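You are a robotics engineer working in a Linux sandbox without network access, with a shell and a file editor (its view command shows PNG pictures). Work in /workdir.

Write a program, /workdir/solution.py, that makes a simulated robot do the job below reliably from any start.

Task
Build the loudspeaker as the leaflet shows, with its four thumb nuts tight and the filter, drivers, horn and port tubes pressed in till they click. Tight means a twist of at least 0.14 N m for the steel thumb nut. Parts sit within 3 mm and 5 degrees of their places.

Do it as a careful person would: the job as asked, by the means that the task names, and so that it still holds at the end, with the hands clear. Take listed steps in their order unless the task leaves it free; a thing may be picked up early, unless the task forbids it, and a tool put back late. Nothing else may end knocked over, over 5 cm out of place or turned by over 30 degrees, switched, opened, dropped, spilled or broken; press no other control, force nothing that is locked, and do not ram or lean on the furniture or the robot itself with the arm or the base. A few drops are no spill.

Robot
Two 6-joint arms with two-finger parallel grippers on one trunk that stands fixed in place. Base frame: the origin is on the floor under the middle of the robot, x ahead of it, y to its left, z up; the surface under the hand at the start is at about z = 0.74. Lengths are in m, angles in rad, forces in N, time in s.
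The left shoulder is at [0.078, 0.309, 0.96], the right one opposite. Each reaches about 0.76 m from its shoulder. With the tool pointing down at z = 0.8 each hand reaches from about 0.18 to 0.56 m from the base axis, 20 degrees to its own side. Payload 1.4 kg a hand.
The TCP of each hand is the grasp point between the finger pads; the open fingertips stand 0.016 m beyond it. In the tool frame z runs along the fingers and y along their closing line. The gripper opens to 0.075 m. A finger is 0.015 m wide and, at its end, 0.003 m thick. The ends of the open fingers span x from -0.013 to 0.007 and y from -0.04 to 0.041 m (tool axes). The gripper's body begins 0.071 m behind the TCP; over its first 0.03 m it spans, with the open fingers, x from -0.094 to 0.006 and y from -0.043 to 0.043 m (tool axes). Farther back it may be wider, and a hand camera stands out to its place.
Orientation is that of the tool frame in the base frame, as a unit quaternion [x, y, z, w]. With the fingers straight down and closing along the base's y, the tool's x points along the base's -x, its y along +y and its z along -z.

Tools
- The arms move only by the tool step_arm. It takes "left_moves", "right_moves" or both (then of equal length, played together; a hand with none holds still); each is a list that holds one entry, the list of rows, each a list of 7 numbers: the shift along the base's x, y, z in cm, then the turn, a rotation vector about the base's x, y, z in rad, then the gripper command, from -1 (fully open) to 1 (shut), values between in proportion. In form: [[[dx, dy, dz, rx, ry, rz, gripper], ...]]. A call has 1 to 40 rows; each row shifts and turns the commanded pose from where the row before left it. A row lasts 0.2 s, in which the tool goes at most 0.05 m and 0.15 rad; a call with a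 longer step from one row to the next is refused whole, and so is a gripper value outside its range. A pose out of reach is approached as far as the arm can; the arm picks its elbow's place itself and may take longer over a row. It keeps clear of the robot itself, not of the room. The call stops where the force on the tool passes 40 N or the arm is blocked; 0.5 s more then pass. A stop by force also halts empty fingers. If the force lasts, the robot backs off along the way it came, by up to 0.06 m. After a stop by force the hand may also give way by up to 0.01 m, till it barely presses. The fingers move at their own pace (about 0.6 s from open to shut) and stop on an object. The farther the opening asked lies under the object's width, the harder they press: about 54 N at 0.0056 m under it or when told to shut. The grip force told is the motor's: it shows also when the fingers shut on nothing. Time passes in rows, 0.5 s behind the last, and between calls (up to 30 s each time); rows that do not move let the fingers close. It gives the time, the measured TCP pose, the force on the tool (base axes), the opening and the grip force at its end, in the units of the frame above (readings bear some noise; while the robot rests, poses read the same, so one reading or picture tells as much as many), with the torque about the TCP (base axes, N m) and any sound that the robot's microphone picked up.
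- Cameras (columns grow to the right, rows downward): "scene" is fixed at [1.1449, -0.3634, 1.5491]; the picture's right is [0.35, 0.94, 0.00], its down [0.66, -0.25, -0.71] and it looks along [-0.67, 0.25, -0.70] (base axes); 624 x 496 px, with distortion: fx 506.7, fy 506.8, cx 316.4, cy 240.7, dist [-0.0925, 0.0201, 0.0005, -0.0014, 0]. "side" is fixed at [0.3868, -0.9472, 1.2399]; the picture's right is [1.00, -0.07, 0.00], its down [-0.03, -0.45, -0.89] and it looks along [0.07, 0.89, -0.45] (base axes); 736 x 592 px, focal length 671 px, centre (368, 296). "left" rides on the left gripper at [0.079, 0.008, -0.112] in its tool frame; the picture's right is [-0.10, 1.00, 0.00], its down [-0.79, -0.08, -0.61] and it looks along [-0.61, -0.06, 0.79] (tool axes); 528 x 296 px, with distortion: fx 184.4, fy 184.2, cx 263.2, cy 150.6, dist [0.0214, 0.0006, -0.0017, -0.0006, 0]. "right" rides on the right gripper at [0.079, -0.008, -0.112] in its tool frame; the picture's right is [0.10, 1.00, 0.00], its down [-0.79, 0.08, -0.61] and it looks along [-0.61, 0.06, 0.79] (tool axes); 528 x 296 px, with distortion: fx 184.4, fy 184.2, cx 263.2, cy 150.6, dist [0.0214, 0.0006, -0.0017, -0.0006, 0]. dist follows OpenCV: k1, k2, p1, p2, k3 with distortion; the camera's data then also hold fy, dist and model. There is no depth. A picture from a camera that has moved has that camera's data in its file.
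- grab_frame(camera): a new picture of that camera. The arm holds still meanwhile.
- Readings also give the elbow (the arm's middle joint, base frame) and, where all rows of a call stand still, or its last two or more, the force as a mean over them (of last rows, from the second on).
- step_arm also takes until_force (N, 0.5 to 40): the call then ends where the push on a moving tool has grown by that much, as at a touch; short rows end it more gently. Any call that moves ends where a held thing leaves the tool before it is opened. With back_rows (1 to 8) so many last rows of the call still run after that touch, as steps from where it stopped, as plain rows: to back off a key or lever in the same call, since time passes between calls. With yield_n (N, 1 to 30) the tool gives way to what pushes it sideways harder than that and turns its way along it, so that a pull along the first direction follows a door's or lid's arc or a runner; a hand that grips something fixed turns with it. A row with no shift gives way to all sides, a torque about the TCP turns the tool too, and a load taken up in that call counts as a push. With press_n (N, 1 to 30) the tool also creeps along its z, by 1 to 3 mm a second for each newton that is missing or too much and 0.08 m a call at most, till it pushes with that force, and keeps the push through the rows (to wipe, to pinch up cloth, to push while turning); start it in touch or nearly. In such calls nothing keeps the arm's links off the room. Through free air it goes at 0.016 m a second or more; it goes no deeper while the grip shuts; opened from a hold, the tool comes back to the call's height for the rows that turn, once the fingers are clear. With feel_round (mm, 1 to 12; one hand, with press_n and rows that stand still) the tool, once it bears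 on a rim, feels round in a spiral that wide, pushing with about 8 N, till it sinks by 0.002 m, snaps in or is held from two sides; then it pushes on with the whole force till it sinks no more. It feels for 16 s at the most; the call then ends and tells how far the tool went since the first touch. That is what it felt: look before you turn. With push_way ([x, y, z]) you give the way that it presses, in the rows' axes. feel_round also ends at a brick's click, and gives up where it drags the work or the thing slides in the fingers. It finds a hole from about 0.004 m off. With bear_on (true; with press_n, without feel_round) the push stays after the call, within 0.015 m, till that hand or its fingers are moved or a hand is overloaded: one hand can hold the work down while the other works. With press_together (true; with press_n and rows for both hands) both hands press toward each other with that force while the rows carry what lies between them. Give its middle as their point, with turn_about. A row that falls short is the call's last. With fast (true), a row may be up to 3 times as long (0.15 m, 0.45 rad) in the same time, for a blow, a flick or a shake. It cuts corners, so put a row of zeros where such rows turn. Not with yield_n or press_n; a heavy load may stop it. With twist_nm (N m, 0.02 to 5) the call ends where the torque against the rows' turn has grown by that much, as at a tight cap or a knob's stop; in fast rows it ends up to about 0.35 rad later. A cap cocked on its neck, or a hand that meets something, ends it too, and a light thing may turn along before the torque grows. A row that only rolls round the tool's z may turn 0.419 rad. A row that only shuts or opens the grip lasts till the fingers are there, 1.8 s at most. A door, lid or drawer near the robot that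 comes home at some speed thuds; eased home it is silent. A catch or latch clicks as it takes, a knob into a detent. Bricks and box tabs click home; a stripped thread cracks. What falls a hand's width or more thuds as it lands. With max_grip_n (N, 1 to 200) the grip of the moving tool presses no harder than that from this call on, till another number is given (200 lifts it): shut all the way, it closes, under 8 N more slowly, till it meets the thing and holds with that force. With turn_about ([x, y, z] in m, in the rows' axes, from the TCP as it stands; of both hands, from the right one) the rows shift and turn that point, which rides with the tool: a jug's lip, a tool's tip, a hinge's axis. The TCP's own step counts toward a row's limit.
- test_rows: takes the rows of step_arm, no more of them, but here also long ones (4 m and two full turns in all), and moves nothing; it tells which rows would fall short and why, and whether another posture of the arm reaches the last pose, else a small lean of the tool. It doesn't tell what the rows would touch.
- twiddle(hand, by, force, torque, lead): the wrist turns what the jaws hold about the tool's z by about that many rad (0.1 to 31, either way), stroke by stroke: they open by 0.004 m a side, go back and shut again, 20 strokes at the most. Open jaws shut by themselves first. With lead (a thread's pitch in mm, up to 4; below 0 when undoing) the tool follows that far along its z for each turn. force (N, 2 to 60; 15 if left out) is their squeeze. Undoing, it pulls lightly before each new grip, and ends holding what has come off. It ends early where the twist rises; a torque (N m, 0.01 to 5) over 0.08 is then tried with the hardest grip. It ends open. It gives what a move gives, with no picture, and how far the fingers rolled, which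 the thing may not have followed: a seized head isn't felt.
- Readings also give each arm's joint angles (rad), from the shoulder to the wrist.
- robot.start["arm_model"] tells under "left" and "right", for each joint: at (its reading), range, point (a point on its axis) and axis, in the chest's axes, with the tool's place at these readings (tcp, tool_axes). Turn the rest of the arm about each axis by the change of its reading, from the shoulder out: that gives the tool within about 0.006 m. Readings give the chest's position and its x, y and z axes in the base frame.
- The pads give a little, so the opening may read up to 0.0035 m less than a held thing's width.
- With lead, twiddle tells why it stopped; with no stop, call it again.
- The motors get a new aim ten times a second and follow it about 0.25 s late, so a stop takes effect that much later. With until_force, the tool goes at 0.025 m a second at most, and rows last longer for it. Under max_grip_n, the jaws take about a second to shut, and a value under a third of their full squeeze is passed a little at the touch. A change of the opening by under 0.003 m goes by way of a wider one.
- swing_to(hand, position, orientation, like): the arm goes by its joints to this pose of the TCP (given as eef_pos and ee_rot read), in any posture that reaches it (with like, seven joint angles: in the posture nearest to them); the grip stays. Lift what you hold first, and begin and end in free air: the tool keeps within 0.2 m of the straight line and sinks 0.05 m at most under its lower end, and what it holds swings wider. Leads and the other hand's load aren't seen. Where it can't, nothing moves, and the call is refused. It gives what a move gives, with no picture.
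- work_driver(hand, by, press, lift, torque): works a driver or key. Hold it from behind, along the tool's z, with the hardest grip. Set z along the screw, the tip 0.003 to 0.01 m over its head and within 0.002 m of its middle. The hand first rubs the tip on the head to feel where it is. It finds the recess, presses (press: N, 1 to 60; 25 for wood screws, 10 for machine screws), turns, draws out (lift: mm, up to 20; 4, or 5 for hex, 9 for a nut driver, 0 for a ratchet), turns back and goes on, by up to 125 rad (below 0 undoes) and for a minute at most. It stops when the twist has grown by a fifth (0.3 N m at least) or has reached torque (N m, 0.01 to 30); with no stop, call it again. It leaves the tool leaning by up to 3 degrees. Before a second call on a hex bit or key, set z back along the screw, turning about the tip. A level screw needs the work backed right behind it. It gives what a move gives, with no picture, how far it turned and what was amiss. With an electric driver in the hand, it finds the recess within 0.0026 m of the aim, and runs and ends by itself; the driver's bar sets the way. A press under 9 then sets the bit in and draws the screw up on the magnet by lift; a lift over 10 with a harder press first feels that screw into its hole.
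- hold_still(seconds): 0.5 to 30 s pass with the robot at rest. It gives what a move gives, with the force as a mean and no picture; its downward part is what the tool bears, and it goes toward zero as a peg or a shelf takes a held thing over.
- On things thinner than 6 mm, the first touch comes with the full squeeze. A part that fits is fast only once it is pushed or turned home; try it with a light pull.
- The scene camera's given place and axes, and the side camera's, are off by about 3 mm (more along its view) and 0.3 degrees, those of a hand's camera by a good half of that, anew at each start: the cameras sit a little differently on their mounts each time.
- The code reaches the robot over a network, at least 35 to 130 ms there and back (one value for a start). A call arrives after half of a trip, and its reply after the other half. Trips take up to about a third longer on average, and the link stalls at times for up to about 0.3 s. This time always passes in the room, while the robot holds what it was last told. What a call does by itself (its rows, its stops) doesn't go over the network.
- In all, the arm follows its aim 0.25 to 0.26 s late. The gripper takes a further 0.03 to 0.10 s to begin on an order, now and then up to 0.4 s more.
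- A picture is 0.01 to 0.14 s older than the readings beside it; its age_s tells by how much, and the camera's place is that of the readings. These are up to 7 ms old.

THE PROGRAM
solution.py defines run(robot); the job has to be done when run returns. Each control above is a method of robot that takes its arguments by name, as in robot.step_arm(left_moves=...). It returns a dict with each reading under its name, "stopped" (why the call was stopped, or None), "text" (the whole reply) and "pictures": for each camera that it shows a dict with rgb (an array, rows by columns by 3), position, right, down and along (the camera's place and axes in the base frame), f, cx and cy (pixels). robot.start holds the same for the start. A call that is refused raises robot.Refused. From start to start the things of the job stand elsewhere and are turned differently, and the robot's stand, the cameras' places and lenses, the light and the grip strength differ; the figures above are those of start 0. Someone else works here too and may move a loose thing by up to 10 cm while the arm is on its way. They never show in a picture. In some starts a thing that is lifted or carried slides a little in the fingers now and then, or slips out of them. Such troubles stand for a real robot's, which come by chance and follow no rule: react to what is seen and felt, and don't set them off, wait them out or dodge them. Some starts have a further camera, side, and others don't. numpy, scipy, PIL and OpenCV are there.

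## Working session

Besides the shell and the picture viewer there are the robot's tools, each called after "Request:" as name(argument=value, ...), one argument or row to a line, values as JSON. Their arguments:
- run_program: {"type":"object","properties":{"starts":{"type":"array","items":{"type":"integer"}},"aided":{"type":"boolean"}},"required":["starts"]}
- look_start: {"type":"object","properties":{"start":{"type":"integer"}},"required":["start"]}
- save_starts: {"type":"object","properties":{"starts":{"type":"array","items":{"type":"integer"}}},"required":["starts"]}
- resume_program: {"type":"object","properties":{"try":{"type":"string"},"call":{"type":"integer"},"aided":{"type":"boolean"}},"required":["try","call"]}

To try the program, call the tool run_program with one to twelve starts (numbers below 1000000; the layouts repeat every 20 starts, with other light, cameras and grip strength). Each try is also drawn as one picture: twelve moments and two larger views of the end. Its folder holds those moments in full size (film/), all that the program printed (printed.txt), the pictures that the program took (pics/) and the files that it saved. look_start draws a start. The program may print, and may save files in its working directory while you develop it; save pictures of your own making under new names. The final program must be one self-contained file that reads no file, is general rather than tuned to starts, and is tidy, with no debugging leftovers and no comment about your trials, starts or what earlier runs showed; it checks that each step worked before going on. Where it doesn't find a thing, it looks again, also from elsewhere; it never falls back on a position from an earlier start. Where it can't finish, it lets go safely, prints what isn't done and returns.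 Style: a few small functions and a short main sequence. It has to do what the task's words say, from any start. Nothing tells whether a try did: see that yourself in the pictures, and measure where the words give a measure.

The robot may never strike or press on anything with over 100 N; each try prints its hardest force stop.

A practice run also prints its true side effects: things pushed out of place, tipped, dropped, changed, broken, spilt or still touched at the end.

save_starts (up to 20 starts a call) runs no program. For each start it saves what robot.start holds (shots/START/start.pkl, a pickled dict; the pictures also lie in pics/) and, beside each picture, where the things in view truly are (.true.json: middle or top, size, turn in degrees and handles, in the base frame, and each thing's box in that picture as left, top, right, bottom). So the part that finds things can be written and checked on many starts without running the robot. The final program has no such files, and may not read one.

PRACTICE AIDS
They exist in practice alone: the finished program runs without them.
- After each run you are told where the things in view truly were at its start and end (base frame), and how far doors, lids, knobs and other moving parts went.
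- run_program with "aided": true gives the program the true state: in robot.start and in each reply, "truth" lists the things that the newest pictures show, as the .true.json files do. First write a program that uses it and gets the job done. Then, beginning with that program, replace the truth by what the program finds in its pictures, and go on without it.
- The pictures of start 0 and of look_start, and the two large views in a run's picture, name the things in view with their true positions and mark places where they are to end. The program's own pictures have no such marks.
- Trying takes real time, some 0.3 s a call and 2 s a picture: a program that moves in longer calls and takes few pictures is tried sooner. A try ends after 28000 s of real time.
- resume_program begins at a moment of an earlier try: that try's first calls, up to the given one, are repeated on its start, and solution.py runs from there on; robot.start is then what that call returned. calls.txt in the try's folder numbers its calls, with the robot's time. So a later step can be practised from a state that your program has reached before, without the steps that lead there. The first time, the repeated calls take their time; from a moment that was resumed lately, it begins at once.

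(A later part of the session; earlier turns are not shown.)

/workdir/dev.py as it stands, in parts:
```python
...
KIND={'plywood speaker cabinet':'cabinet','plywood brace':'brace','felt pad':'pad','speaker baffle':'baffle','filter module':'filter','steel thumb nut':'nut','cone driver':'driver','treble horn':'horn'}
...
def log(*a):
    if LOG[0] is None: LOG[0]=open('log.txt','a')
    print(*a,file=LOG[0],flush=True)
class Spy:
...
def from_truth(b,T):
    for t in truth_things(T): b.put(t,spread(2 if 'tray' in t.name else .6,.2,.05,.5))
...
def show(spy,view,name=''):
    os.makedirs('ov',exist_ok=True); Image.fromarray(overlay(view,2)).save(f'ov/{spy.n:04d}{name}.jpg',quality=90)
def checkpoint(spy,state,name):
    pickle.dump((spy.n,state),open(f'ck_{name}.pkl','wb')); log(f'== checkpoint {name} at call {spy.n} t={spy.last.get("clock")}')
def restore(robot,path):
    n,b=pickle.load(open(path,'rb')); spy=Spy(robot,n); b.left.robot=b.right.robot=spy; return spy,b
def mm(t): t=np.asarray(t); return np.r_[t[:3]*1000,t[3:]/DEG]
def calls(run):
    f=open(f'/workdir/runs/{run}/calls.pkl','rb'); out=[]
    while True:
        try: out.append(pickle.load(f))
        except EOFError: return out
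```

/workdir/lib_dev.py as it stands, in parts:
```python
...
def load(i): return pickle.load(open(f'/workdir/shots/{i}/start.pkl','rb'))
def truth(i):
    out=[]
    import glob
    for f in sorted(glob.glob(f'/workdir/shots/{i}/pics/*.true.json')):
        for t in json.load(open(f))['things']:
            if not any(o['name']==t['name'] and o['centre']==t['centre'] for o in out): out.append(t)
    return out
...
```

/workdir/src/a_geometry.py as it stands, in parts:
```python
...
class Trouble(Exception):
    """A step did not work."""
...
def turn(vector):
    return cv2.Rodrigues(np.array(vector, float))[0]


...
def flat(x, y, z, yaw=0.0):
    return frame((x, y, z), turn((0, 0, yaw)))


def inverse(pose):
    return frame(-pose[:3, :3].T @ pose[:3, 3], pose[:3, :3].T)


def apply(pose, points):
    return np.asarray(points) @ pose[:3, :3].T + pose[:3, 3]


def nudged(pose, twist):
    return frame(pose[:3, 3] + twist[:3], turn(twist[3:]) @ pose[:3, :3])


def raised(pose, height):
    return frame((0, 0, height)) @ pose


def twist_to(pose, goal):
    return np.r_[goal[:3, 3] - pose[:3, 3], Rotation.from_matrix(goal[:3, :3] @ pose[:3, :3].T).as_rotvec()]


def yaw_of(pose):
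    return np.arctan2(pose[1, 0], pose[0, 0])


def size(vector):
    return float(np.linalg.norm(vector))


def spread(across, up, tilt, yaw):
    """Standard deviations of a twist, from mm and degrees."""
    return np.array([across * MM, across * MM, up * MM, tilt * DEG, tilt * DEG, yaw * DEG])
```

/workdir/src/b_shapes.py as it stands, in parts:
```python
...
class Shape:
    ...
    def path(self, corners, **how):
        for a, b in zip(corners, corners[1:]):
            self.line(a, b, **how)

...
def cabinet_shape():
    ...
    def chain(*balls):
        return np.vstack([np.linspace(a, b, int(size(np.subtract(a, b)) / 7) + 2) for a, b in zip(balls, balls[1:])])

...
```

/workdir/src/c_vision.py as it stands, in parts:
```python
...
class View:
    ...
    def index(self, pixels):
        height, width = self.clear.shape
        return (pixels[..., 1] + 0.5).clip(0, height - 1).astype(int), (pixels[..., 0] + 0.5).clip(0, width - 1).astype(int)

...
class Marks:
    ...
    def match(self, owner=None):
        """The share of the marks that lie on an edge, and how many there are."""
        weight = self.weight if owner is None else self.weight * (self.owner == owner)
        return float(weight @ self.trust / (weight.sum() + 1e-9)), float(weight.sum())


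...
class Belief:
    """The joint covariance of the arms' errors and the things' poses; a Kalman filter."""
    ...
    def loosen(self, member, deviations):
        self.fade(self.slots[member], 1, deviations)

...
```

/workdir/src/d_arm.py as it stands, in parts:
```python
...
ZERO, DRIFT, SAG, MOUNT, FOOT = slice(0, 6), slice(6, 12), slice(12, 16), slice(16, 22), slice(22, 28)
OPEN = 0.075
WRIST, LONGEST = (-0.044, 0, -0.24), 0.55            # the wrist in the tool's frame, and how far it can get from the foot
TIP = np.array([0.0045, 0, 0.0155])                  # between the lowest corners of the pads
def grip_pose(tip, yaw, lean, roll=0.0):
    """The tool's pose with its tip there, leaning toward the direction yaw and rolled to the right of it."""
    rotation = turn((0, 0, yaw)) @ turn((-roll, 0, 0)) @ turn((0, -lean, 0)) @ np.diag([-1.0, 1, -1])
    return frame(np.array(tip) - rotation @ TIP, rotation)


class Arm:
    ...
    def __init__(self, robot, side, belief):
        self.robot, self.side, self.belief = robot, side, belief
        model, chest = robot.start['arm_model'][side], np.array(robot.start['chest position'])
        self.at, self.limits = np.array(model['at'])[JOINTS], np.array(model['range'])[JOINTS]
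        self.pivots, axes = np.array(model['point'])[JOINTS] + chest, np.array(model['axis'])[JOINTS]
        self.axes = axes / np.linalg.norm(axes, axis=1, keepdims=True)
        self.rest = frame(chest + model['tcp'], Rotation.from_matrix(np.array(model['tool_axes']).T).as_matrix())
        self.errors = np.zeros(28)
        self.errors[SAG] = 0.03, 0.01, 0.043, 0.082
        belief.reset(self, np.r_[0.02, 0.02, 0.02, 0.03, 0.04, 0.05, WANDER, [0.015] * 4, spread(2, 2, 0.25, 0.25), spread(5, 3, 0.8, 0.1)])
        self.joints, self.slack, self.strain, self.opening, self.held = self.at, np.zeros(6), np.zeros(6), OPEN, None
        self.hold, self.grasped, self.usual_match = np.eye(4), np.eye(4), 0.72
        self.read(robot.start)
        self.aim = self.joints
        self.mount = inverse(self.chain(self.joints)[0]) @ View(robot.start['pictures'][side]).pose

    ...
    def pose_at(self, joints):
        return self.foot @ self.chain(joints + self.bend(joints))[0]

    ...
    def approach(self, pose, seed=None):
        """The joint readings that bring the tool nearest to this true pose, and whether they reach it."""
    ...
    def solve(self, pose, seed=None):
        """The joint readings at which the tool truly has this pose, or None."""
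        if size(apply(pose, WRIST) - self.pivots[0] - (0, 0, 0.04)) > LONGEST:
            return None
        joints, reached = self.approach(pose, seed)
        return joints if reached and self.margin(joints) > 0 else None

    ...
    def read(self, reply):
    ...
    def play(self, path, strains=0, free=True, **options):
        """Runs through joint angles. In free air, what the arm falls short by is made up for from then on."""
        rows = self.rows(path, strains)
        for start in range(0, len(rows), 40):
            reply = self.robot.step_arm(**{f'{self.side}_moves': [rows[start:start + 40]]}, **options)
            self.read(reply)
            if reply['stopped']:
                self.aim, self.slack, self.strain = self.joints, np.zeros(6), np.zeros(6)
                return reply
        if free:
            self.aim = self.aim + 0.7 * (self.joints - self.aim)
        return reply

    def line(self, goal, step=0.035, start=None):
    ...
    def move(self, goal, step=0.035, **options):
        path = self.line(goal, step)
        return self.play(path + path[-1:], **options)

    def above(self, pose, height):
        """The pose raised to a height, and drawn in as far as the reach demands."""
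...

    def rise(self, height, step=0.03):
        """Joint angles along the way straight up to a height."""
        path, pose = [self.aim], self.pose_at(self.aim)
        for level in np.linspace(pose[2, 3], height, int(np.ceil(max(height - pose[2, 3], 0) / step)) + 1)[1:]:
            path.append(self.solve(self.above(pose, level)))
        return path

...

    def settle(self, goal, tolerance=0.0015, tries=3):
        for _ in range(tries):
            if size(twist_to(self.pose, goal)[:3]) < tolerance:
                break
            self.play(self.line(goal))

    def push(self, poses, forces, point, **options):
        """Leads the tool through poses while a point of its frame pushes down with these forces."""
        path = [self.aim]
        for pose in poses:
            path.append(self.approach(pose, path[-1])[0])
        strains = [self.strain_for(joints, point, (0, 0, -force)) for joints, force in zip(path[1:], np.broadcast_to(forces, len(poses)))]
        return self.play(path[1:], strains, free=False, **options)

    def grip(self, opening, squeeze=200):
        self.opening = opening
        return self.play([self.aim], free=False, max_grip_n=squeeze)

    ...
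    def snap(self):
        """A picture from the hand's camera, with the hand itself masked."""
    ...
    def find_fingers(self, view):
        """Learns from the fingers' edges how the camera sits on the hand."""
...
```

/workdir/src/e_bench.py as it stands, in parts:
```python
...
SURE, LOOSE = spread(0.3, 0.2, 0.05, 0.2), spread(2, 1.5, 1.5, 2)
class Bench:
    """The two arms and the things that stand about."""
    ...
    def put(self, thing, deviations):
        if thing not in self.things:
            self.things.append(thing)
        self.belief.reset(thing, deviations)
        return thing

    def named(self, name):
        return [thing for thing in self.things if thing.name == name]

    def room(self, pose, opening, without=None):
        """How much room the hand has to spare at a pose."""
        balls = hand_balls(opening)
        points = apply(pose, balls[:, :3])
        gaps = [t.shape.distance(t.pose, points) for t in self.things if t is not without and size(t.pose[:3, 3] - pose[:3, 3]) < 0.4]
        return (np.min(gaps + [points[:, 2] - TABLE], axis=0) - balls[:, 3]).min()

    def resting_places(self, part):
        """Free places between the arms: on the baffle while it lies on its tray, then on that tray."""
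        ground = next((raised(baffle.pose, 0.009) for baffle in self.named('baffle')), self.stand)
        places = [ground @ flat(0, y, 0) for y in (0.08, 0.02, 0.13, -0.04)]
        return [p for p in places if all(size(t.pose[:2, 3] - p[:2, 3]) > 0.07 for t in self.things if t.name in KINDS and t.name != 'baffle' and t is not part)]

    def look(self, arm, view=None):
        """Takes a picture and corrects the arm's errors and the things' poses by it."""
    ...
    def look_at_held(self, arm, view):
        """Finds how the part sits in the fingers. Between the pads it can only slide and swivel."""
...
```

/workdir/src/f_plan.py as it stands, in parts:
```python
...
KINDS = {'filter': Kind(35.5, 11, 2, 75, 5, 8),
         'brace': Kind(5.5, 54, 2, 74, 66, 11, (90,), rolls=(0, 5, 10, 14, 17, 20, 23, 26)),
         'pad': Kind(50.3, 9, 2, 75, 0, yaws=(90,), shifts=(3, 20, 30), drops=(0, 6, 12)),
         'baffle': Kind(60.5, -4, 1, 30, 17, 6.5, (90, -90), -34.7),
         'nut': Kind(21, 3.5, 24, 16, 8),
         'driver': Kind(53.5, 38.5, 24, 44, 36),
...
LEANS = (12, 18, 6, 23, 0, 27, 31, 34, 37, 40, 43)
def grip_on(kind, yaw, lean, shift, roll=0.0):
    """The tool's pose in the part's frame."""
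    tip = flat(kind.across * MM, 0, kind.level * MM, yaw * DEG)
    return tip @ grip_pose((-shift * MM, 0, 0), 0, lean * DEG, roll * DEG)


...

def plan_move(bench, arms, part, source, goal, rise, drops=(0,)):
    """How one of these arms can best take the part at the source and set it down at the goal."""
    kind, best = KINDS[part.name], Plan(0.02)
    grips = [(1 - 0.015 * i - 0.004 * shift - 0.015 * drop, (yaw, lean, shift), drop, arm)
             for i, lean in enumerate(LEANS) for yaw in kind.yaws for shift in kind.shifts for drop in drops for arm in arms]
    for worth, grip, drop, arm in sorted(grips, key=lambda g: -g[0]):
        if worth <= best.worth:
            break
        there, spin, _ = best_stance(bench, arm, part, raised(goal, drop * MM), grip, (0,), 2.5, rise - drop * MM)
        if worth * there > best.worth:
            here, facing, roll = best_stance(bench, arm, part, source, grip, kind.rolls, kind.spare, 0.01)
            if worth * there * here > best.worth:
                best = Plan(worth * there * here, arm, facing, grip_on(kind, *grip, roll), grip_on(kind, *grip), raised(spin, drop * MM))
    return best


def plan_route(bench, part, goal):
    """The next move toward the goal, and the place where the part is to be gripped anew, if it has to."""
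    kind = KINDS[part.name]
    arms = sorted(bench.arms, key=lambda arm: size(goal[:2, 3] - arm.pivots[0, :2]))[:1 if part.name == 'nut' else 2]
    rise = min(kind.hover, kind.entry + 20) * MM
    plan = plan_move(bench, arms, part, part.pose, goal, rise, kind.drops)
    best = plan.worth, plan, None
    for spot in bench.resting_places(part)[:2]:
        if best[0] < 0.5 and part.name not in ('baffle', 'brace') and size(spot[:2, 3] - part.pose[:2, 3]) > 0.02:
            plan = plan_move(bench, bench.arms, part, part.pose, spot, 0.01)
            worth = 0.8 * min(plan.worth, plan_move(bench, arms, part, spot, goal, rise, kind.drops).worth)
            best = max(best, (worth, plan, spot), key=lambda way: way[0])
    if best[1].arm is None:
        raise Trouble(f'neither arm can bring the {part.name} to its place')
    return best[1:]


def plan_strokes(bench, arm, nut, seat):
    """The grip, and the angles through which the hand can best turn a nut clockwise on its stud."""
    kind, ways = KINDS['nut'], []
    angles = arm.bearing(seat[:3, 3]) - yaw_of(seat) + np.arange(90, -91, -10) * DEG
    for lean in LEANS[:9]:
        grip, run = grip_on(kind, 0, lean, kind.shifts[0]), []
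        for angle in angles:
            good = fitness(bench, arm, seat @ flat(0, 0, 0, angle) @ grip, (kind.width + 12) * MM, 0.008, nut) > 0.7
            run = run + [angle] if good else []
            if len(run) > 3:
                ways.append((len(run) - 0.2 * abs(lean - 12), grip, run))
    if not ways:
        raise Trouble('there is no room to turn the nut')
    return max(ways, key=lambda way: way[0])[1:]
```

```bash
cd /workdir; grep -h -B2 -A3 heard runs/007_start0/log.txt | cut -c1-200; python - <<'E'
from dev import *
for n,k,r in calls('007_start0'):
    if 'heard' in r.get('text',''): print({a:b for a,b in r.items() if a not in('text','truth','pictures') and not a.startswith(('left','right'))}); print(r['text'][-300:])
E
grep -h 'stroke\|pull\|TRUE' runs/010_start5/log.txt | cut -c1-150 | head -14; grep -h 'up 0\|lifted\|shut\|roll\|TRUE brace' runs/007_start2/log.txt | cut -c1-170
```

```text
TRUE filter [([0.557, -0.08, 0.766], -94.0, 0)]
#22  part [ 0.3 -0.3  1.3  0.2  0.1  0.1] w 35.4 F [-3.2 -2.  -0.3] M [ 0.8 -0.7  0.1]
  #23 t=31.1 step_arm {} stopped=None | heard: snap
#23 press 4 part [ 0.2 -1.1 -0.5  0.2  0.1  0. ] w 35.4 F [-3.1 -1.6  3.9] M [-3.2  4.2 -1.3]
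#24 press 7 part [-0.3 -0.9 -0.8  0.1  0.2  0.1] w 35.4 F [0.5 1.  6.6] M [-2.   1.2 -1.3]
#25 press 10 part [-1.1 -0.1 -1.6  0.1  0.3  0.2] w 35.4 F [ 0.7 -0.6 10.5] M [-0.3  1.   0.1]
{'stopped': None, 'clock': 31.1, 'chest position': [0.0001, -0.0, 0.9601], 'chest axes': [[1.0, 0.0, 0.0], [0.0, 1.0, 0.0], [0.0, 0.0, 1.0]], 'heard': 'snap'}
p_force: 54.0
right_joint angles: [0.442, 1.019, 0.0, 1.131, 0.597, 1.765, 0.428]
right_elbow: [0.2801, -0.1956, 1.0973]
right joints allow a turn about the tool's z of: [1.571, -2.443]
chest position: [0.0001, -0.0, 0.9601]
chest axes: [[1.0, 0.0, 0.0], [0.0, 1.0, 0.0], [0.0, 0.0, 1.0]]
heard: snap
TRUE nut [([0.486, -0.248, 0.839], -3.0, 0), ([0.419, -0.381, 0.754], -90.0, 0), ([0.419, -0.429, 0.754], -90.0, 0), ([0.419, -0.477, 0.754], -90.0, 0
#51 stroke 0 part [ 1.4 -0.3  1.8 -0.1  0.  -0. ] w 20.8 F [-4.6 -1.   0. ] M [ 1.7 -1.7  0.4]
#52 stroke 0 part [ 1.6 -0.4  1.9 -0.7 -0.1  0.3] w 20.8 F [ 3.8 -0.4  0.7] M [ 1.5 -6.   0.7]
#53 pull part [ 2.3 -0.2  2.6 -0.7 -0.1  0.1] w 20.8 F [ 6.8  0.4 -3.7] M [ 0.3 -0.5  0. ]
TRUE nut [([0.486, -0.248, 0.839], -173.0, 0), ([0.419, -0.381, 0.754], -90.0, 0), ([0.419, -0.429, 0.754], -90.0, 0), ([0.419, -0.477, 0.754], -90.0,
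#59 stroke 1 part [ 0.5 -0.4  4.1 -0.   0.   0.2] w 20.7 F [-4.  -0.7  1. ] M [ 1.3 -0.3  0.7]
#60 stroke 1 part [ 1.2 -0.   4.2 -0.5 -0.   0.3] w 20.7 F [ 2.5 -0.6  2. ] M [ 1.5 -1.1  0.2]
#61 pull part [ 1.2 -0.   5.4 -0.4  0.   0. ] w 20.7 F [-0.2 -0.4 -3.1] M [ 1.1 -3.7  0.1]
TRUE nut [([0.486, -0.248, 0.839], 18.0, 0), ([0.419, -0.381, 0.754], -90.0, 0), ([0.419, -0.429, 0.754], -90.0, 0), ([0.419, -0.477, 0.754], -90.0, 0
#67 stroke 2 part [ 0.6  0.   6.5 -0.  -0.   0.1] w 20.3 F [-3.3  0.  -0.4] M [ 1.8 -1.6  0.3]
#68 stroke 2 part [ 2.1  0.1  6.6 -0.5 -0.2 -0. ] w 20.3 F [2.5 0.3 1.8] M [ 0.5 -0.3  0.3]
#72 stroke 3 part [ 0.6 -0.5  8.2 -0.1 -0.   0.2] w 20.5 F [-5.6 -1.4  0. ] M [ 1.7 -1.1  0.4]
#73 stroke 3 part [ 1.6 -0.   8.  -0.7 -0.4  0.6] w 20.5 F [2.8 0.1 0.1] M [ 1.4 -4.8  0.3]
#77 stroke 4 part [ 1.5 -0.9 10.4 -0.4 -0.7 -0.1] w 20.3 F [6.1 1.9 2.1] M [-0.3  0.5 -0.3]
roll 9
#11 shut err [-4.1  0.8 -4.9 -0.   1.3  0. ] w 5.7 F [-4.9  0.4  0.2] M [ 0.2  0.1 -0.1]
#12 up 0.006 err [-4.6  0.5 -3.7 -0.2  1.1  0.1] w 5.7 F [ 1.3 -0.4  0.5] M [ 0.6  0.2 -1.2]
#13 up 0.012 err [-6.6  1.9 -1.8 -0.   0.6  0.1] w 5.7 F [ 8.5 -0.8 -3.5] M [-1.   0.   1.2]
#14 up 0.018 err [-7.   2.2 -0.1  0.1  0.7  0.2] w 5.7 F [-0.6 -0.5 -4.4] M [-1.1 -0.5  0.6]
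#15 up 0.024 err [-8.2  1.3 16.2  0.1  0.5  0.1] w 5.7 F [-10.6   0.6  -1.4] M [-0.1 -0.9 -0.1]
#16 up 0.03 err [-6.9  1.4 27.8  0.   0.4  0.1] w 5.7 F [-9.8  0.7 -0.6] M [-0.2 -0.5 -0.4]
#18 lifted err [-12.1   3.7  49.    0.1   0.1   0.2] w 5.5 F [ 2.9 -0.6 -0.7] M [-0.4  0.4  0.1]
TRUE brace [([0.614, -0.401, 0.834], -90.0, 9), ([0.669, -0.402, 0.78], -89.0, 0)]
TRUE brace [([0.545, -0.043, 0.784], -4.0, 0), ([0.669, -0.402, 0.78], -89.0, 0)]
roll 20
#49 shut err [-6.1 -1.   0.6 -0.4  1.9  0.4] w 6.2 F [-4.2  0.5  2. ] M [ 1.6  1.1 -0.5]
#50 up 0.006 err [-7.5 -1.   0.3 -0.4  2.1  0.2] w 6.2 F [ 3.5 -0.2  0.5] M [0.1 1.1 0.2]
#51 up 0.012 err [-8.5 -0.8  0.9 -0.3  2.6  0.2] w 6.0 F [-10.9   1.4  -1.4] M [-0.7  0.7  0.7]
#52 up 0.018 err [-10.   -0.7   2.6  -0.2   3.3   0.1] w 6.0 F [-3.8 -0.5 -0.8] M [-0.9  0.8  1.4]
#53 up 0.024 err [-13.1   0.8   7.1   0.2   2.7   0.2] w 5.6 F [ 6.9 -0.5 -2.5] M [-1.2  0.5  0.1]
#54 up 0.03 err [-13.8   1.2  12.3   0.2   2.7   0.2] w 5.5 F [-2.5 -0.5 -4. ] M [-1.4 -0.6 -0.1]
#56 lifted err [-11.2   1.2  51.6   0.1  -0.2  -0. ] w 5.0 F [ 4.7 -1.   0.5] M [-0.6  0.3 -0.3]
TRUE brace [([0.545, -0.043, 0.784], -4.0, 0), ([0.668, -0.403, 0.834], -92.0, 20)]
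TRUE brace [([0.545, -0.043, 0.784], -4.0, 0), ([0.541, -0.107, 0.784], -4.0, 0)]
```

```bash
cd /workdir; python - <<'E'
s=open('src/d_arm.py').read()
a=s.index('    def rise('); b=s.index('    def settle(')
s=s[:a]+'''    def stance(self, pose):
        """A pose as bearing, distance, height, and the hand's yaw off that bearing, roll and lean."""
        yaw, roll, lean = Rotation.from_matrix(pose[:3, :3] @ DOWN).as_euler('ZXY')
        tip = apply(pose, TIP)
        bearing = self.bearing(tip)
        return np.array([bearing, size(tip[:2] - self.pivots[0, :2]), tip[2], (yaw - bearing + np.pi) % (2 * np.pi) - np.pi, -roll, -lean])

    def travel(self, goal):
        """Goes up till the hand and its load clear everything, round the arm's foot, and down to a pose."""
        begin = self.pose_at(self.aim)
        height = CLEAR + max(goal[2, 3] - (goal @ self.hold)[2, 3] if self.held else 0, 0.016)
        first, last = (self.stance(self.above(pose, height)) for pose in (begin, goal))
        count = int(np.abs((last - first) / (0.08, 0.04, 0.04, 0.13, 0.1, 0.1)).max()) + 2
        poses = [self.above(begin, level) for level in np.arange(begin[2, 3] + 0.015, height, 0.015)]
        for bearing, radius, level, yaw, roll, lean in np.linspace(first, last, count):
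            tip = self.pivots[0] * (1, 1, 0) + (radius * np.cos(bearing), radius * np.sin(bearing), level)
            poses.append(self.above(grip_pose(tip, bearing + yaw, lean, roll), 0))
        poses += [self.above(goal, level) for level in np.arange(goal[2, 3], height, 0.018)[::-1]]
        self.play([self.solve(pose) for pose in poses + poses[-1:]])

'''+s[b:]
s=s.replace('''    rotation = turn((0, 0, yaw)) @ turn((-roll, 0, 0)) @ turn((0, -lean, 0)) @ np.diag([-1.0, 1, -1])''','''    rotation = turn((0, 0, yaw)) @ turn((-roll, 0, 0)) @ turn((0, -lean, 0)) @ DOWN''')
s=s.replace('''OPEN = 0.075
''','''OPEN, CLEAR = 0.075, 0.86                            # the widest opening; the height above all that stands about
DOWN = np.diag([-1.0, 1, -1])
''')
s=s.replace('''            self.read(reply)
            if reply['stopped']:
                self.aim, self.slack, self.strain = self.joints, np.zeros(6), np.zeros(6)
                return reply
        if free:
            self.aim = self.aim + 0.7 * (self.joints - self.aim)
        return reply
''','''            self.read(reply)
            self.clicked |= any(sound in str(reply.get('heard')) for sound in ('snap', 'click'))
            if reply['stopped']:
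                self.aim, self.slack, self.strain = self.joints, np.zeros(6), np.zeros(6)
                raise Trouble(f"the {self.side} arm was stopped: {reply['stopped']}")
        if free:
            self.aim = self.aim + 0.7 * (self.joints - self.aim)
''')
s=s.replace("self.hold, self.grasped, self.usual_match = np.eye(4), np.eye(4), 0.72","self.hold, self.grasped, self.usual_match, self.clicked = np.eye(4), np.eye(4), 0.72, False")
s=s.replace("        return self.play(path + path[-1:], **options)","        self.play(path + path[-1:], **options)")
s=s.replace("        return self.play(path[1:], strains, free=False, **options)","        self.play(path[1:], strains, free=False, **options)")
s=s.replace("        return self.play([self.aim], free=False, max_grip_n=squeeze)","        self.play([self.aim], free=False, max_grip_n=squeeze)")
open('src/d_arm.py','w').write(s)

s=open('src/f_plan.py').read()
s=s.replace("def plan_move(bench, arms, part, source, goal, rise, drops=(0,)):","def plan_move(bench, arms, part, source, goal, rise=0.01, drops=(0,), leans=LEANS):")
s=s.replace("for i, lean in enumerate(LEANS) for yaw","for i, lean in enumerate(LEANS) if lean in leans for yaw")
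a=s.index('def plan_route'); b=s.index('def plan_strokes')
s=s[:a]+'''def plan_route(bench, part, goal):
    """The next move toward the goal, and the place where the part is to be gripped anew, if it has to."""
    kind, arms, leans = KINDS[part.name], bench.arms, LEANS
    if part.name == 'nut':
        arms = [bench.nearest_arm(goal)]
        leans = plan_strokes(bench, arms[0], part, goal)[:1]

    def last_move(source):
        return plan_move(bench, arms, part, source, goal, min(kind.hover, kind.entry + 20) * MM, kind.drops, leans)

    plan = last_move(part.pose)
    best = plan.worth, plan, None
    for spot in bench.resting_places(part)[:2]:
        if best[0] < 0.5 and part.name not in ('baffle', 'brace') and size(spot[:2, 3] - part.pose[:2, 3]) > 0.02:
            plan = plan_move(bench, bench.arms, part, part.pose, spot)
            best = max(best, (0.8 * min(plan.worth, last_move(spot).worth), plan, spot), key=lambda way: way[0])
    if best[1].arm is None:
        raise Trouble(f'neither arm can bring the {part.name} to its place')
    return best[1:]


'''+s[b:]
s=s.replace('"""The grip, and the angles','"""The lean, and the angles').replace("ways.append((len(run) - 0.2 * abs(lean - 12), grip, run))","ways.append((len(run) - 0.2 * abs(lean - 12), lean, run))")
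open('src/f_plan.py','w').write(s)

s=open('src/e_bench.py').read()
s=s.replace('''    def room(self''','''    def nearest_arm(self, pose):
        return min(self.arms, key=lambda arm: size(pose[:2, 3] - arm.pivots[0, :2]))

    def park(self, arm):
        side = np.sign(arm.pivots[0, 1])
        if size(arm.pose[:2, 3] - (0.3, 0.42 * side)) > 0.05:
            arm.travel(grip_pose((0.3, 0.42 * side, 0.92), 0.46 * side, 0))

    def use(self, arm):
        """Gets the other arm out of this one's way."""
        self.park(self.right if arm is self.left else self.left)

    def room(self''')
open('src/e_bench.py','w').write(s)
E
cat > src/h_steps.py <<'E'
# ---------------------------------------------------------------- handling the parts

PITCH, THREAD = 0.001, 0.0055   # of the studs, and how high a nut sits on one before it is turned


def offset(arm, seat):
    """Where the foot of the held part is in the frame of its seat."""
    return (inverse(seat) @ arm.pose @ arm.hold)[:3, 3]


def lift(arm, height, step=0.012):
    pose = arm.pose_at(arm.aim)
    arm.play([arm.solve(arm.above(pose, pose[2, 3] + up)) for up in [*np.arange(step, height, step), height, height]])


def check_grip(arm):
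    if abs(arm.width - KINDS[arm.held.name].width * MM) > 0.003:
        raise Trouble(f'the {arm.held.name} is not in the fingers')


def take(bench, part, plan):
    """Picks the part up, and finds how it sits in the fingers."""
    arm, kind = plan.arm, KINDS[part.name]
    bench.use(arm)
    part.pose = part.pose @ plan.facing
    arm.opening = (kind.width + 2 * kind.spare) * MM
    arm.travel(arm.above(raised(part.pose @ plan.take, 0.035), 0))
    bench.belief.loosen(part, LOOSE * (1, 1, 0.1, 0.03, 0.03, 1))
    bench.look(arm)
    arm.move(part.pose @ plan.take, 0.012)
    bench.look(arm)
    arm.settle(part.pose @ plan.take)
    ideal = inverse(plan.grip)
    slip = twist_to(inverse(plan.take), inverse(arm.pose) @ part.pose) * (1, 0, 1, 0, 1, 0)
    arm.grip(0, 10 if part.name == 'brace' else 200)
    arm.held, arm.hold, arm.grasped = part, nudged(ideal, slip), nudged(ideal, slip)
    bench.things.remove(part)
    check_grip(arm)
    lift(arm, 0.045 if part.name == 'brace' else 0.025, 0.005)
    if part.name == 'brace':
        arm.grip(0)
    check_grip(arm)


def line_up(bench, arm, seat, heights):
    """Brings the held part over the seat, which is asked anew after each look, and down to these heights."""
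    for height in heights:
        tool = arm.above(raised(seat(), height) @ inverse(arm.hold), 0)
        arm.travel(tool) if height == heights[0] else arm.move(tool, 0.012)
        check_grip(arm)
        view = bench.look(arm)
        if (arm.pose @ arm.hold)[2, 3] > 0.8 or arm.held.name == 'nut':
            bench.look_at_held(arm, view)
    arm.settle(arm.above(raised(seat(), heights[-1]) @ inverse(arm.hold), 0), 0.001)


def circle(arm, seat, radius, heights, forces, count=8):
    """Leads the held part once round its seat while it pushes down."""
    angles = np.arange(1, count + 1) * 2 * np.pi / count
    poses = [seat @ flat(radius * np.cos(a), radius * np.sin(a), z, radius * np.sin(2 * a + radius / MM)) @ inverse(arm.hold)
             for a, z in zip(angles, np.linspace(*heights, count))]
    arm.push(poses, np.linspace(*forces, count), arm.hold[:3, 3])
    check_grip(arm)


def feed(arm, seat, low):
    """Lowers the held part to this height over its seat. Where it is caught, it circles ever wider."""
    radius, height = 0, offset(arm, seat)[2]
    while height > low and not arm.clicked:
        if radius > 0.009:
            return False
        if radius:
            circle(arm, seat, radius, (height, height), (1.5, 1.5))
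        else:
            circle(arm, seat, 0.0005, (height - 0.002, max(height - 0.007, low - 0.002)), (0.5, 0.5), 4)
        before, height = height, offset(arm, seat)[2]
        radius = 0 if before - height > 0.002 else max(radius + 0.001, 0.002)
    return True


def press(arm, seat):
    """Presses the held part ever harder till it clicks."""
    last = 1.5
    for force in (4, 8, 12, 16, 21, 27):
        if not arm.clicked:
            circle(arm, seat, 0.0007, (0, 0), (last, force), 4)
            last = force
    circle(arm, seat, 0, (0, 0), (last, 0), 3)


def let_go(bench, arm, height=0.045):
    """Opens the fingers a little and draws the hand up; the part is where it was held."""
    part = arm.held
    part.pose = arm.pose @ arm.hold
    arm.grip(arm.width + 0.007)
    arm.held = None
    bench.put(part, LOOSE)
    lift(arm, height)


def set_down(bench, arm, spot):
    """Stands the held part on a flat place."""
    part = arm.held
    line_up(bench, arm, lambda: spot, (0.025,))
    arm.move(raised(spot, -0.001) @ inverse(arm.hold), 0.006, free=False)
    let_go(bench, arm, 0.03)
    part.pose = flat(*part.pose[:2, 3], spot[2, 3], yaw_of(part.pose))
    bench.put(part, LOOSE * (1, 1, 0.3, 0.03, 0.03, 1))
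    bench.look(arm)


def screw_down(bench, arm, seat):
    """Turns the held nut down its stud, stroke by stroke, till the twist rises."""
    lean, angles = plan_strokes(bench, arm, arm.held, seat)
    grip, turned, twists = grip_on(KINDS['nut'], 0, lean, KINDS['nut'].shifts[0]), 0, []
    while turned < 7.5 * 2 * np.pi:
        heights = (THREAD - (turned + angles[0] - np.array(angles)) / (2 * np.pi) * PITCH).clip(0)
        poses = [seat @ flat(0, 0, height, angle) @ grip for height, angle in zip(heights, angles)]
        arm.push(poses + poses[-1:], 1, TIP, max_grip_n=20)
        turned += angles[0] - angles[-1]
        twists.append(arm.moment[2])
        if len(twists) > 3 and min(twists[-2:]) - np.median(twists[:-2]) > 0.2:
            break
        arm.grip(0.032)
        arm.play([arm.approach(pose)[0] for pose in poses[::-1] + poses[:1]])
        arm.grip(0, 20)
        arm.hold = inverse(arm.pose) @ seat @ flat(0, 0, heights[-1], angles[0])
        check_grip(arm)


def set_in(bench, plan, seat):
    """Sets the held part into its seat in the cabinet."""
    arm, cabinet = plan.arm, bench.named('cabinet')[0]
    part, spin = arm.held, plan.spin
    kind = KINDS[part.name]
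    if part.name == 'nut':
        spin = flat(0, 0, 0, plan_strokes(bench, arm, part, cabinet.pose @ seat)[1][0])
    arm.clicked = False
    line_up(bench, arm, lambda: cabinet.pose @ seat @ spin, (kind.hover * MM - spin[2, 3], (kind.entry + 4) * MM))
    goal = cabinet.pose @ seat @ spin
    if part.name == 'pad':
        arm.move(goal @ inverse(arm.hold), 0.004, free=False)
    elif part.name == 'brace':
        feed(arm, goal, 0.045)
        arm.grip(0, 6)
        feed(arm, goal, 0.002)
    elif part.name == 'nut':
        feed(arm, goal, 0.0065)
        screw_down(bench, arm, cabinet.pose @ seat)
    else:
        feed(arm, goal, 0.003)
        if part.name != 'baffle':
            press(arm, goal)
    let_go(bench, arm, max(0.84 - (arm.pose @ arm.hold)[2, 3] - kind.level * MM, 0.035))
    bench.belief.loosen(cabinet, spread(1, 0.1, 0.02, 0.3))
    part.pose = flat(*part.pose[:2, 3], (cabinet.pose @ seat)[2, 3], yaw_of(part.pose))
    bench.look(arm)
    bench.things.remove(part)
    cabinet.shape.fitted.append((part.shape, inverse(cabinet.pose) @ part.pose if part.name == 'pad' else seat))


def fit_part(bench, name, seat):
    cabinet = bench.named('cabinet')[0]
    part = min(bench.named(name), key=lambda thing: size(thing.pose[:2, 3] - (0.3, (cabinet.pose @ seat)[1, 3])))
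    for _ in range(3):
        plan, spot = plan_route(bench, part, cabinet.pose @ seat)
        take(bench, part, plan)
        if spot is None:
            return set_in(bench, plan, seat)
        set_down(bench, plan.arm, spot @ plan.spin)


LEAFLET = [('filter', flat(0, 0, 0.012)),
           *[('brace', flat(0, y, 0.012, np.pi / 2)) for y in (0.032, -0.032)],
           *[('pad', flat(0, y, 0.012)) for y in (0.106, -0.106)],
           ('baffle', flat(0, 0, 0.078)),
           *[('nut', flat(x, y, 0.087)) for x, y in ((-0.046, -0.181), (0.046, 0.181), (-0.046, 0.181), (0.046, -0.181))],
           *[('driver', flat(0.016, y, 0.051)) for y in (-0.125, -0.063, 0.063, 0.125)],
           ('horn', flat(0.016, 0, 0.051)),
           *[('port', flat(-0.036, y, 0.051)) for y in (-0.094, 0.094)]]
E
cat > trace.py <<'E'
"""wraps the program's functions so that they log against the truth"""
import dev
from dev import *
import functools
B=[None]
def f1(v): return '['+' '.join('%.1f'%x for x in v)+']'
def true_of(part,pose=None):
    """nearest true thing of that kind: pose, tilt"""
    spy=B[0].robot; pose=part.pose if pose is None else pose
    c=[(flat(*t['centre'][:2],t['foot_top_z'][0],(t['yaw']+90)*DEG),t['tilt']) for t in spy.truth or [] if KIND.get(t['name'])==part.name]
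    return min(c,key=lambda p:size(p[0][:3,3]-pose[:3,3])) if c else (None,0)
def vs(part,seat,pose=None):
    """true offset of the part from its seat, in the cabinet"""
    p,tilt=true_of(part,pose); c=true_of(B[0].named('cabinet')[0])[0]
    if p is None or c is None: return 'T?'
    e=inverse(seat)@inverse(c)@p; per=360/KINDS[part.name].folds
    return 'T'+f1([*e[:3,3]*1e3,(yaw_of(e)/DEG+per/2)%per-per/2,tilt])
def wrap(owner,name,after,before=None):
    fn=getattr(owner,name)
    @functools.wraps(fn)
    def w(*a,**k):
        s=before(*a,**k) if before else None
        r=fn(*a,**k)
        try: after(r,s,*a,**k)
        except Exception: log('TRACE',traceback.format_exc())
        return r
    setattr(owner,name,w)
SEAT=[np.eye(4)]
def st(a): return 'w%.1f F%s Mz%.2f'%(a.width*1e3,f1(a.force),a.moment[2])
def n(): return '#%d'%B[0].robot.n
def a_look(v,s,b,a,*r):
    if v.match:
        log(' ',n(),'look',a.side[0],'%.2f/%d'%v.marks.match(),f1(mm(v.marks.moved[:6])),' '.join('%s %.2f/%d'%(t.name[:3],*m) for t,m in v.match.items() if m[1]>15 and (m[0]<.45 or t is getattr(b,'focus',None))))
    show(b.robot,v)
wrap(Bench,'look',a_look)
def a_held(m,s,b,a,v): log(' ',n(),'held %.2f/%d'%v.held_marks.match(),f1(mm(twist_to(s,a.hold))),'vs grasp',f1(mm(twist_to(a.grasped,a.hold))[[0,2,4]])); show(b.robot,v)
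wrap(Bench,'look_at_held',a_held,lambda b,a,v:a.hold)
def b_take(b,p,plan): b.focus=p; log(n(),'t=%d TAKE'%b.robot.last['clock'],p.name,plan.arm.side,'worth %.2f lean %d'%(plan.worth,round(np.degrees(np.arccos(min(1,-plan.grip[2,2]))))),f1(p.pose[:3,3]*1e3))
def a_take(r,s,b,p,plan): log(' ',n(),'taken',f1(mm(twist_to(inverse(plan.grip),plan.arm.hold))[[0,2,4]]),st(plan.arm),'tilt',true_of(p,plan.arm.pose@plan.arm.hold)[1])
wrap(dev,'take',a_take,b_take)
def a_line(r,s,b,a,seat,h): log(' ',n(),'lined',f1(offset(a,seat())*1e3),'cab',f1((inverse(SEAT[0])@inverse(b.named('cabinet')[0].pose)@a.pose@a.hold)[:3,3]*1e3),vs(a.held,SEAT[0],a.pose@a.hold))
wrap(dev,'line_up',a_line)
def a_circle(r,s,a,seat,rad,h,f,c=8): log('   ',n(),'r%.1f f%.1f'%(rad*1e3,f[1]),f1((inverse(SEAT[0])@inverse(B[0].named('cabinet')[0].pose)@a.pose@a.hold)[:3,3]*1e3),vs(a.held,SEAT[0],a.pose@a.hold),st(a))
wrap(dev,'circle',a_circle)
def b_in(b,plan,seat): SEAT[0]=seat; return plan.arm.held
def a_in(r,p,b,plan,seat):
    e=inverse(seat)@inverse(b.named('cabinet')[0].pose)@p.pose
    log(n(),'t=%d DONE'%b.robot.last['clock'],p.name,'seen',f1(e[:3,3]*1e3),vs(p,seat),'clicked' if plan.arm.clicked else '')
wrap(dev,'set_in',a_in,b_in)
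def a_push(r,s,a,poses,f,point,**k):
    if len(poses)>8 and a.held and a.held.name=='nut':
        p=true_of(a.held,a.pose@a.hold)[0]; log('   ',n(),'stroke',f1(mm(twist_to(poses[-1],a.pose))),st(a),'true z %.0f yaw %.0f'%(p[2,3]*1e3,yaw_of(p)/DEG) if p is not None else '')
wrap(Arm,'push',a_push)
def survey(b,a):
    k=1 if a.side=='left' else -1; b.use(a)
    for p,y,l in (((.42,.2*k,.93),-k*25,10),((.45,.33*k,.9),k*10,15),((.42,.1*k,.9),-k*60,10)):
        a.travel(grip_pose(p,y*DEG,l*DEG)); v=a.snap(); a.find_fingers(v); b.look(a,v)
def begin(robot):
    spy=Spy(robot); b=B[0]=Bench(spy); from_truth(b,robot.start['truth']); b.named('cabinet')[0].shape=cabinet_shape(); b.stand=raised(b.named('baffle')[0].pose,-.016)
    for a in b.arms: survey(b,a)
    return spy,b
def resume(robot,run,name):
    spy,b=restore(robot,f'/workdir/runs/{run}/ck_{name}.pkl'); b.robot=spy; B[0]=b; return spy,b
E
cat > solution.py <<'E'
import sys,os; sys.path.insert(0,'/workdir')
from trace import *
def run(robot):
    k=int(os.getcwd().split('start')[-1]); spy,b=begin(robot)
    todo=range(17) if k<3 else range(5) if k<5 else [5,6,7] if k==5 else [5,10,12,14,15,16]
    for i in todo:
        checkpoint(spy,b,str(i))
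        try: dev.fit_part(b,*LEAFLET[i])
        except Exception:
            log(traceback.format_exc()[-600:]); break
E
mv trace.py tracing.py; sed -i 's/from trace import/from tracing import/' solution.py; sed -i 's/G,run=plan_strokes(b,p.arm,part,cab.pose@seat); out+=.\[%d:%d\].%(lean(G)/G,run=plan_strokes(b,p.arm,part,cab.pose@seat); out+="[%d:%d]"%(G/' feas.py; python feas.py 19 10; python -c "import tracing"
```

```text
19 cab [563. -69.] -5: 
   filter r0.95/18 | brace r0.64/31/r10 r0.48/23/r20 | pad r0.88/12>r0.56/40/d12 r0.84/12 | baffle r0.88/18
   nut r0.99/12[12:180] r0.99/12>l0.88/34[34:80] r0.91/27[27:140] r0.98/12>l0.99/12[12:180]
   driver r0.87/37 l0.99/12>r0.94/23 l0.88/34 l0.90/31 | horn l0.89/27>r0.88/27 | port l0.81/43 l0.85/27   10.9s
10 cab [562. -83.] 8: 
   filter r0.96/18 | brace r0.67/23/r10 r0.48/23/r20 | pad r0.87/12>l0.88/23 r0.79/18 | baffle r0.88/12
   nut r0.99/12[12:180] r0.98/12>l0.90/31[31:120] r0.90/31[31:100] r0.99/12>l0.99/12[12:180]
   driver l0.99/12>r0.94/23 r0.87/37 l0.90/31 l0.94/23 | horn l0.87/31>r0.89/27 | port l0.91/27>r0.89/12 l0.84/31   9.9s
```

```bash
cd /workdir; cat > mock.py <<'E'
"""kinematic stand-in: follows rows exactly, blank pictures; reports least clearance along paths"""
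import sys,os
from tracing import *
from lib_dev import load,truth
class Mock:
    Refused=ValueError
    def __init__(s,k):
        s.start=load(k); s.start['truth']=truth(k); s.state={a:b for a,b in s.start.items() if a not in('pictures','truth','arm_model')}; s.state['text']=''
        s.arms={h:Arm(s,h,Belief()) for h in('left','right')}; s.worst={}
        for a in s.arms.values(): a.errors[:]=0; a.cmd=a.chain(a.joints)[0]
    def grab_frame(s,camera):
        p=dict(s.start['pictures'][camera]); p['rgb']=p['rgb']*0+100; return {'pictures':{camera:p},'text':''}
    def step_arm(s,left_moves=None,right_moves=None,**k):
        for h,m in(('left',left_moves),('right',right_moves)):
            if not m: continue
            a=s.arms[h]; me=getattr(B[0],h); assert len(m[0])<=40
            for r in m[0]:
                a.cmd=nudged(a.cmd,np.r_[np.array(r[:3])/100,r[3:6]]); a.joints,ok=a.approach(a.cmd,a.joints); s.state['clock']+=.2
                w=(1-r[6])/2*OPEN; w=max(w,KINDS[B[0].focus.name].width*MM) if w==0 else w
                if size(r[:3])>.4 or size(r[3:6])>.06:
                    g=B[0].room(me.pose_at(a.joints),w,getattr(B[0],'focus',None))
                    if g<-.001: s.worst[B[0].robot.n+1]=min(g,s.worst.get(B[0].robot.n+1,0))
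            q=a.joints-me.slack-me.strain; P=a.chain(q)[0]; s.state['clock']+=.6
            s.state.update({h+'_joint angles':np.insert(q,2,0),h+'_eef_pos':P[:3,3],h+'_ee_rot':Rotation.from_matrix(P[:3,:3]).as_quat(),h+'_gripper_width':w})
        return dict(s.state,stopped=None)
os.makedirs('/tmp/mock',exist_ok=True); os.chdir('/tmp/mock')
if os.path.exists('log.txt'): os.remove('log.txt')
Bench.look=lambda b,a,v=None:None; Bench.look_at_held=lambda *a:0; Arm.find_fingers=lambda *a:0
for k in map(int,sys.argv[1:]):
    m=Mock(k); spy,b=begin(m)
    for name,seat in LEAFLET:
        m.worst={}
        try: dev.fit_part(b,name,seat)
        except Trouble as e: print(k,name,e); traceback.print_exc(limit=-4); break
        if m.worst: print(k,name,{a:round(v*1e3) for a,v in m.worst.items()})
    print(k,'calls',spy.n,'clock',m.state['clock'])
E
time python mock.py 19 4 2>&1 | tail -30
```

```text
19 filter {22: -6, 23: -17, 24: -34, 25: -50, 26: -69, 27: -91, 28: -85}
19 nut {142: -1, 146: -2, 150: -2, 154: -3, 158: -3, 162: -4, 166: -4, 170: -4, 174: -4}
19 nut {197: -2, 201: -3, 205: -3, 209: -4, 213: -4, 217: -4, 221: -4, 225: -4, 229: -4, 233: -4, 237: -4, 241: -4, 245: -4, 249: -4, 253: -4, 257: -4, 261: -4, 265: -4, 269: -4, 273: -4, 277: -4, 281: -4, 285: -4, 289: -4, 293: -4, 297: -4, 301: -4, 305: -4, 309: -4, 313: -4, 317: -4, 321: -4, 325: -4, 329: -4}
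19 nut {364: -1, 368: -2, 372: -2, 376: -3, 380: -3, 384: -4, 388: -4, 392: -4, 396: -4, 400: -4, 404: -4, 408: -4}
19 nut {430: -1, 434: -2, 438: -2, 442: -3, 446: -3, 450: -3, 454: -4, 458: -4, 462: -4, 466: -4, 470: -4, 474: -4, 478: -4, 482: -4, 486: -4, 490: -4, 494: -4, 498: -4}
19 driver {516: -4, 517: -6, 518: -7, 519: -7, 520: -13, 521: -25, 522: -22}
19 driver {547: -4, 548: -5, 549: -5, 550: -7, 551: -9, 552: -21, 553: -15}
19 driver {569: -4, 570: -5, 571: -6, 572: -12, 573: -32, 574: -55, 575: -50}
19 driver {590: -5, 591: -5, 592: -7, 593: -7, 594: -21, 595: -43, 596: -37}
19 horn {620: -1, 621: -4, 622: -5, 623: -6, 624: -9, 625: -14, 626: -36, 627: -31}
19 port {642: -1, 643: -5, 644: -6, 645: -8, 646: -33, 647: -60, 648: -86, 649: -80}
19 port {664: -6, 665: -5, 666: -6, 667: -7, 668: -8, 669: -26, 670: -20}
19 calls 672 clock 1801.600000000187
4 filter {22: -5, 23: -17, 24: -33, 25: -49, 26: -67, 27: -88, 28: -83}
4 nut {140: -1, 144: -2, 148: -2, 152: -3, 156: -3, 160: -4, 164: -4, 168: -4, 172: -4, 176: -4}
4 nut {203: -2, 207: -2, 211: -3, 215: -3, 219: -3, 223: -4, 227: -4, 231: -4, 235: -4, 239: -4, 243: -4, 247: -4, 251: -4, 255: -4, 259: -4, 263: -4, 267: -4, 271: -4, 275: -4, 279: -4, 283: -4, 287: -4}
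4 nut {330: -1, 334: -2, 338: -2, 342: -3, 346: -3, 350: -4, 354: -4, 358: -4, 362: -4, 366: -4}
4 nut {384: -2, 388: -2, 392: -3, 396: -3, 400: -3, 404: -4, 408: -4, 412: -4, 416: -4, 420: -4, 424: -4, 428: -4, 432: -4, 436: -4, 440: -4, 444: -4, 448: -4, 452: -4, 456: -4, 460: -4, 464: -4, 468: -4}
4 driver {486: -5, 487: -5, 488: -7, 489: -7, 490: -15, 491: -32, 492: -29}
4 driver {517: -4, 518: -5, 519: -5, 520: -7, 521: -9, 522: -23, 523: -17}
4 driver {539: -5, 540: -5, 541: -7, 542: -7, 543: -25, 544: -47, 545: -41}
4 driver {560: -5, 561: -5, 562: -5, 563: -7, 564: -14, 565: -27, 566: -22}
4 horn {591: -4, 592: -5, 593: -6, 594: -7, 595: -13, 596: -34, 597: -29}
4 port {622: -4, 623: -6, 624: -6, 625: -6, 626: -8, 627: -13, 628: -11}
4 port {644: -4, 645: -6, 646: -6, 647: -7, 648: -7, 649: -21, 650: -16}
4 calls 652 clock 1804.4000000001881
real	1m33.384s
user	1m33.207s
sys	0m0.103s
```

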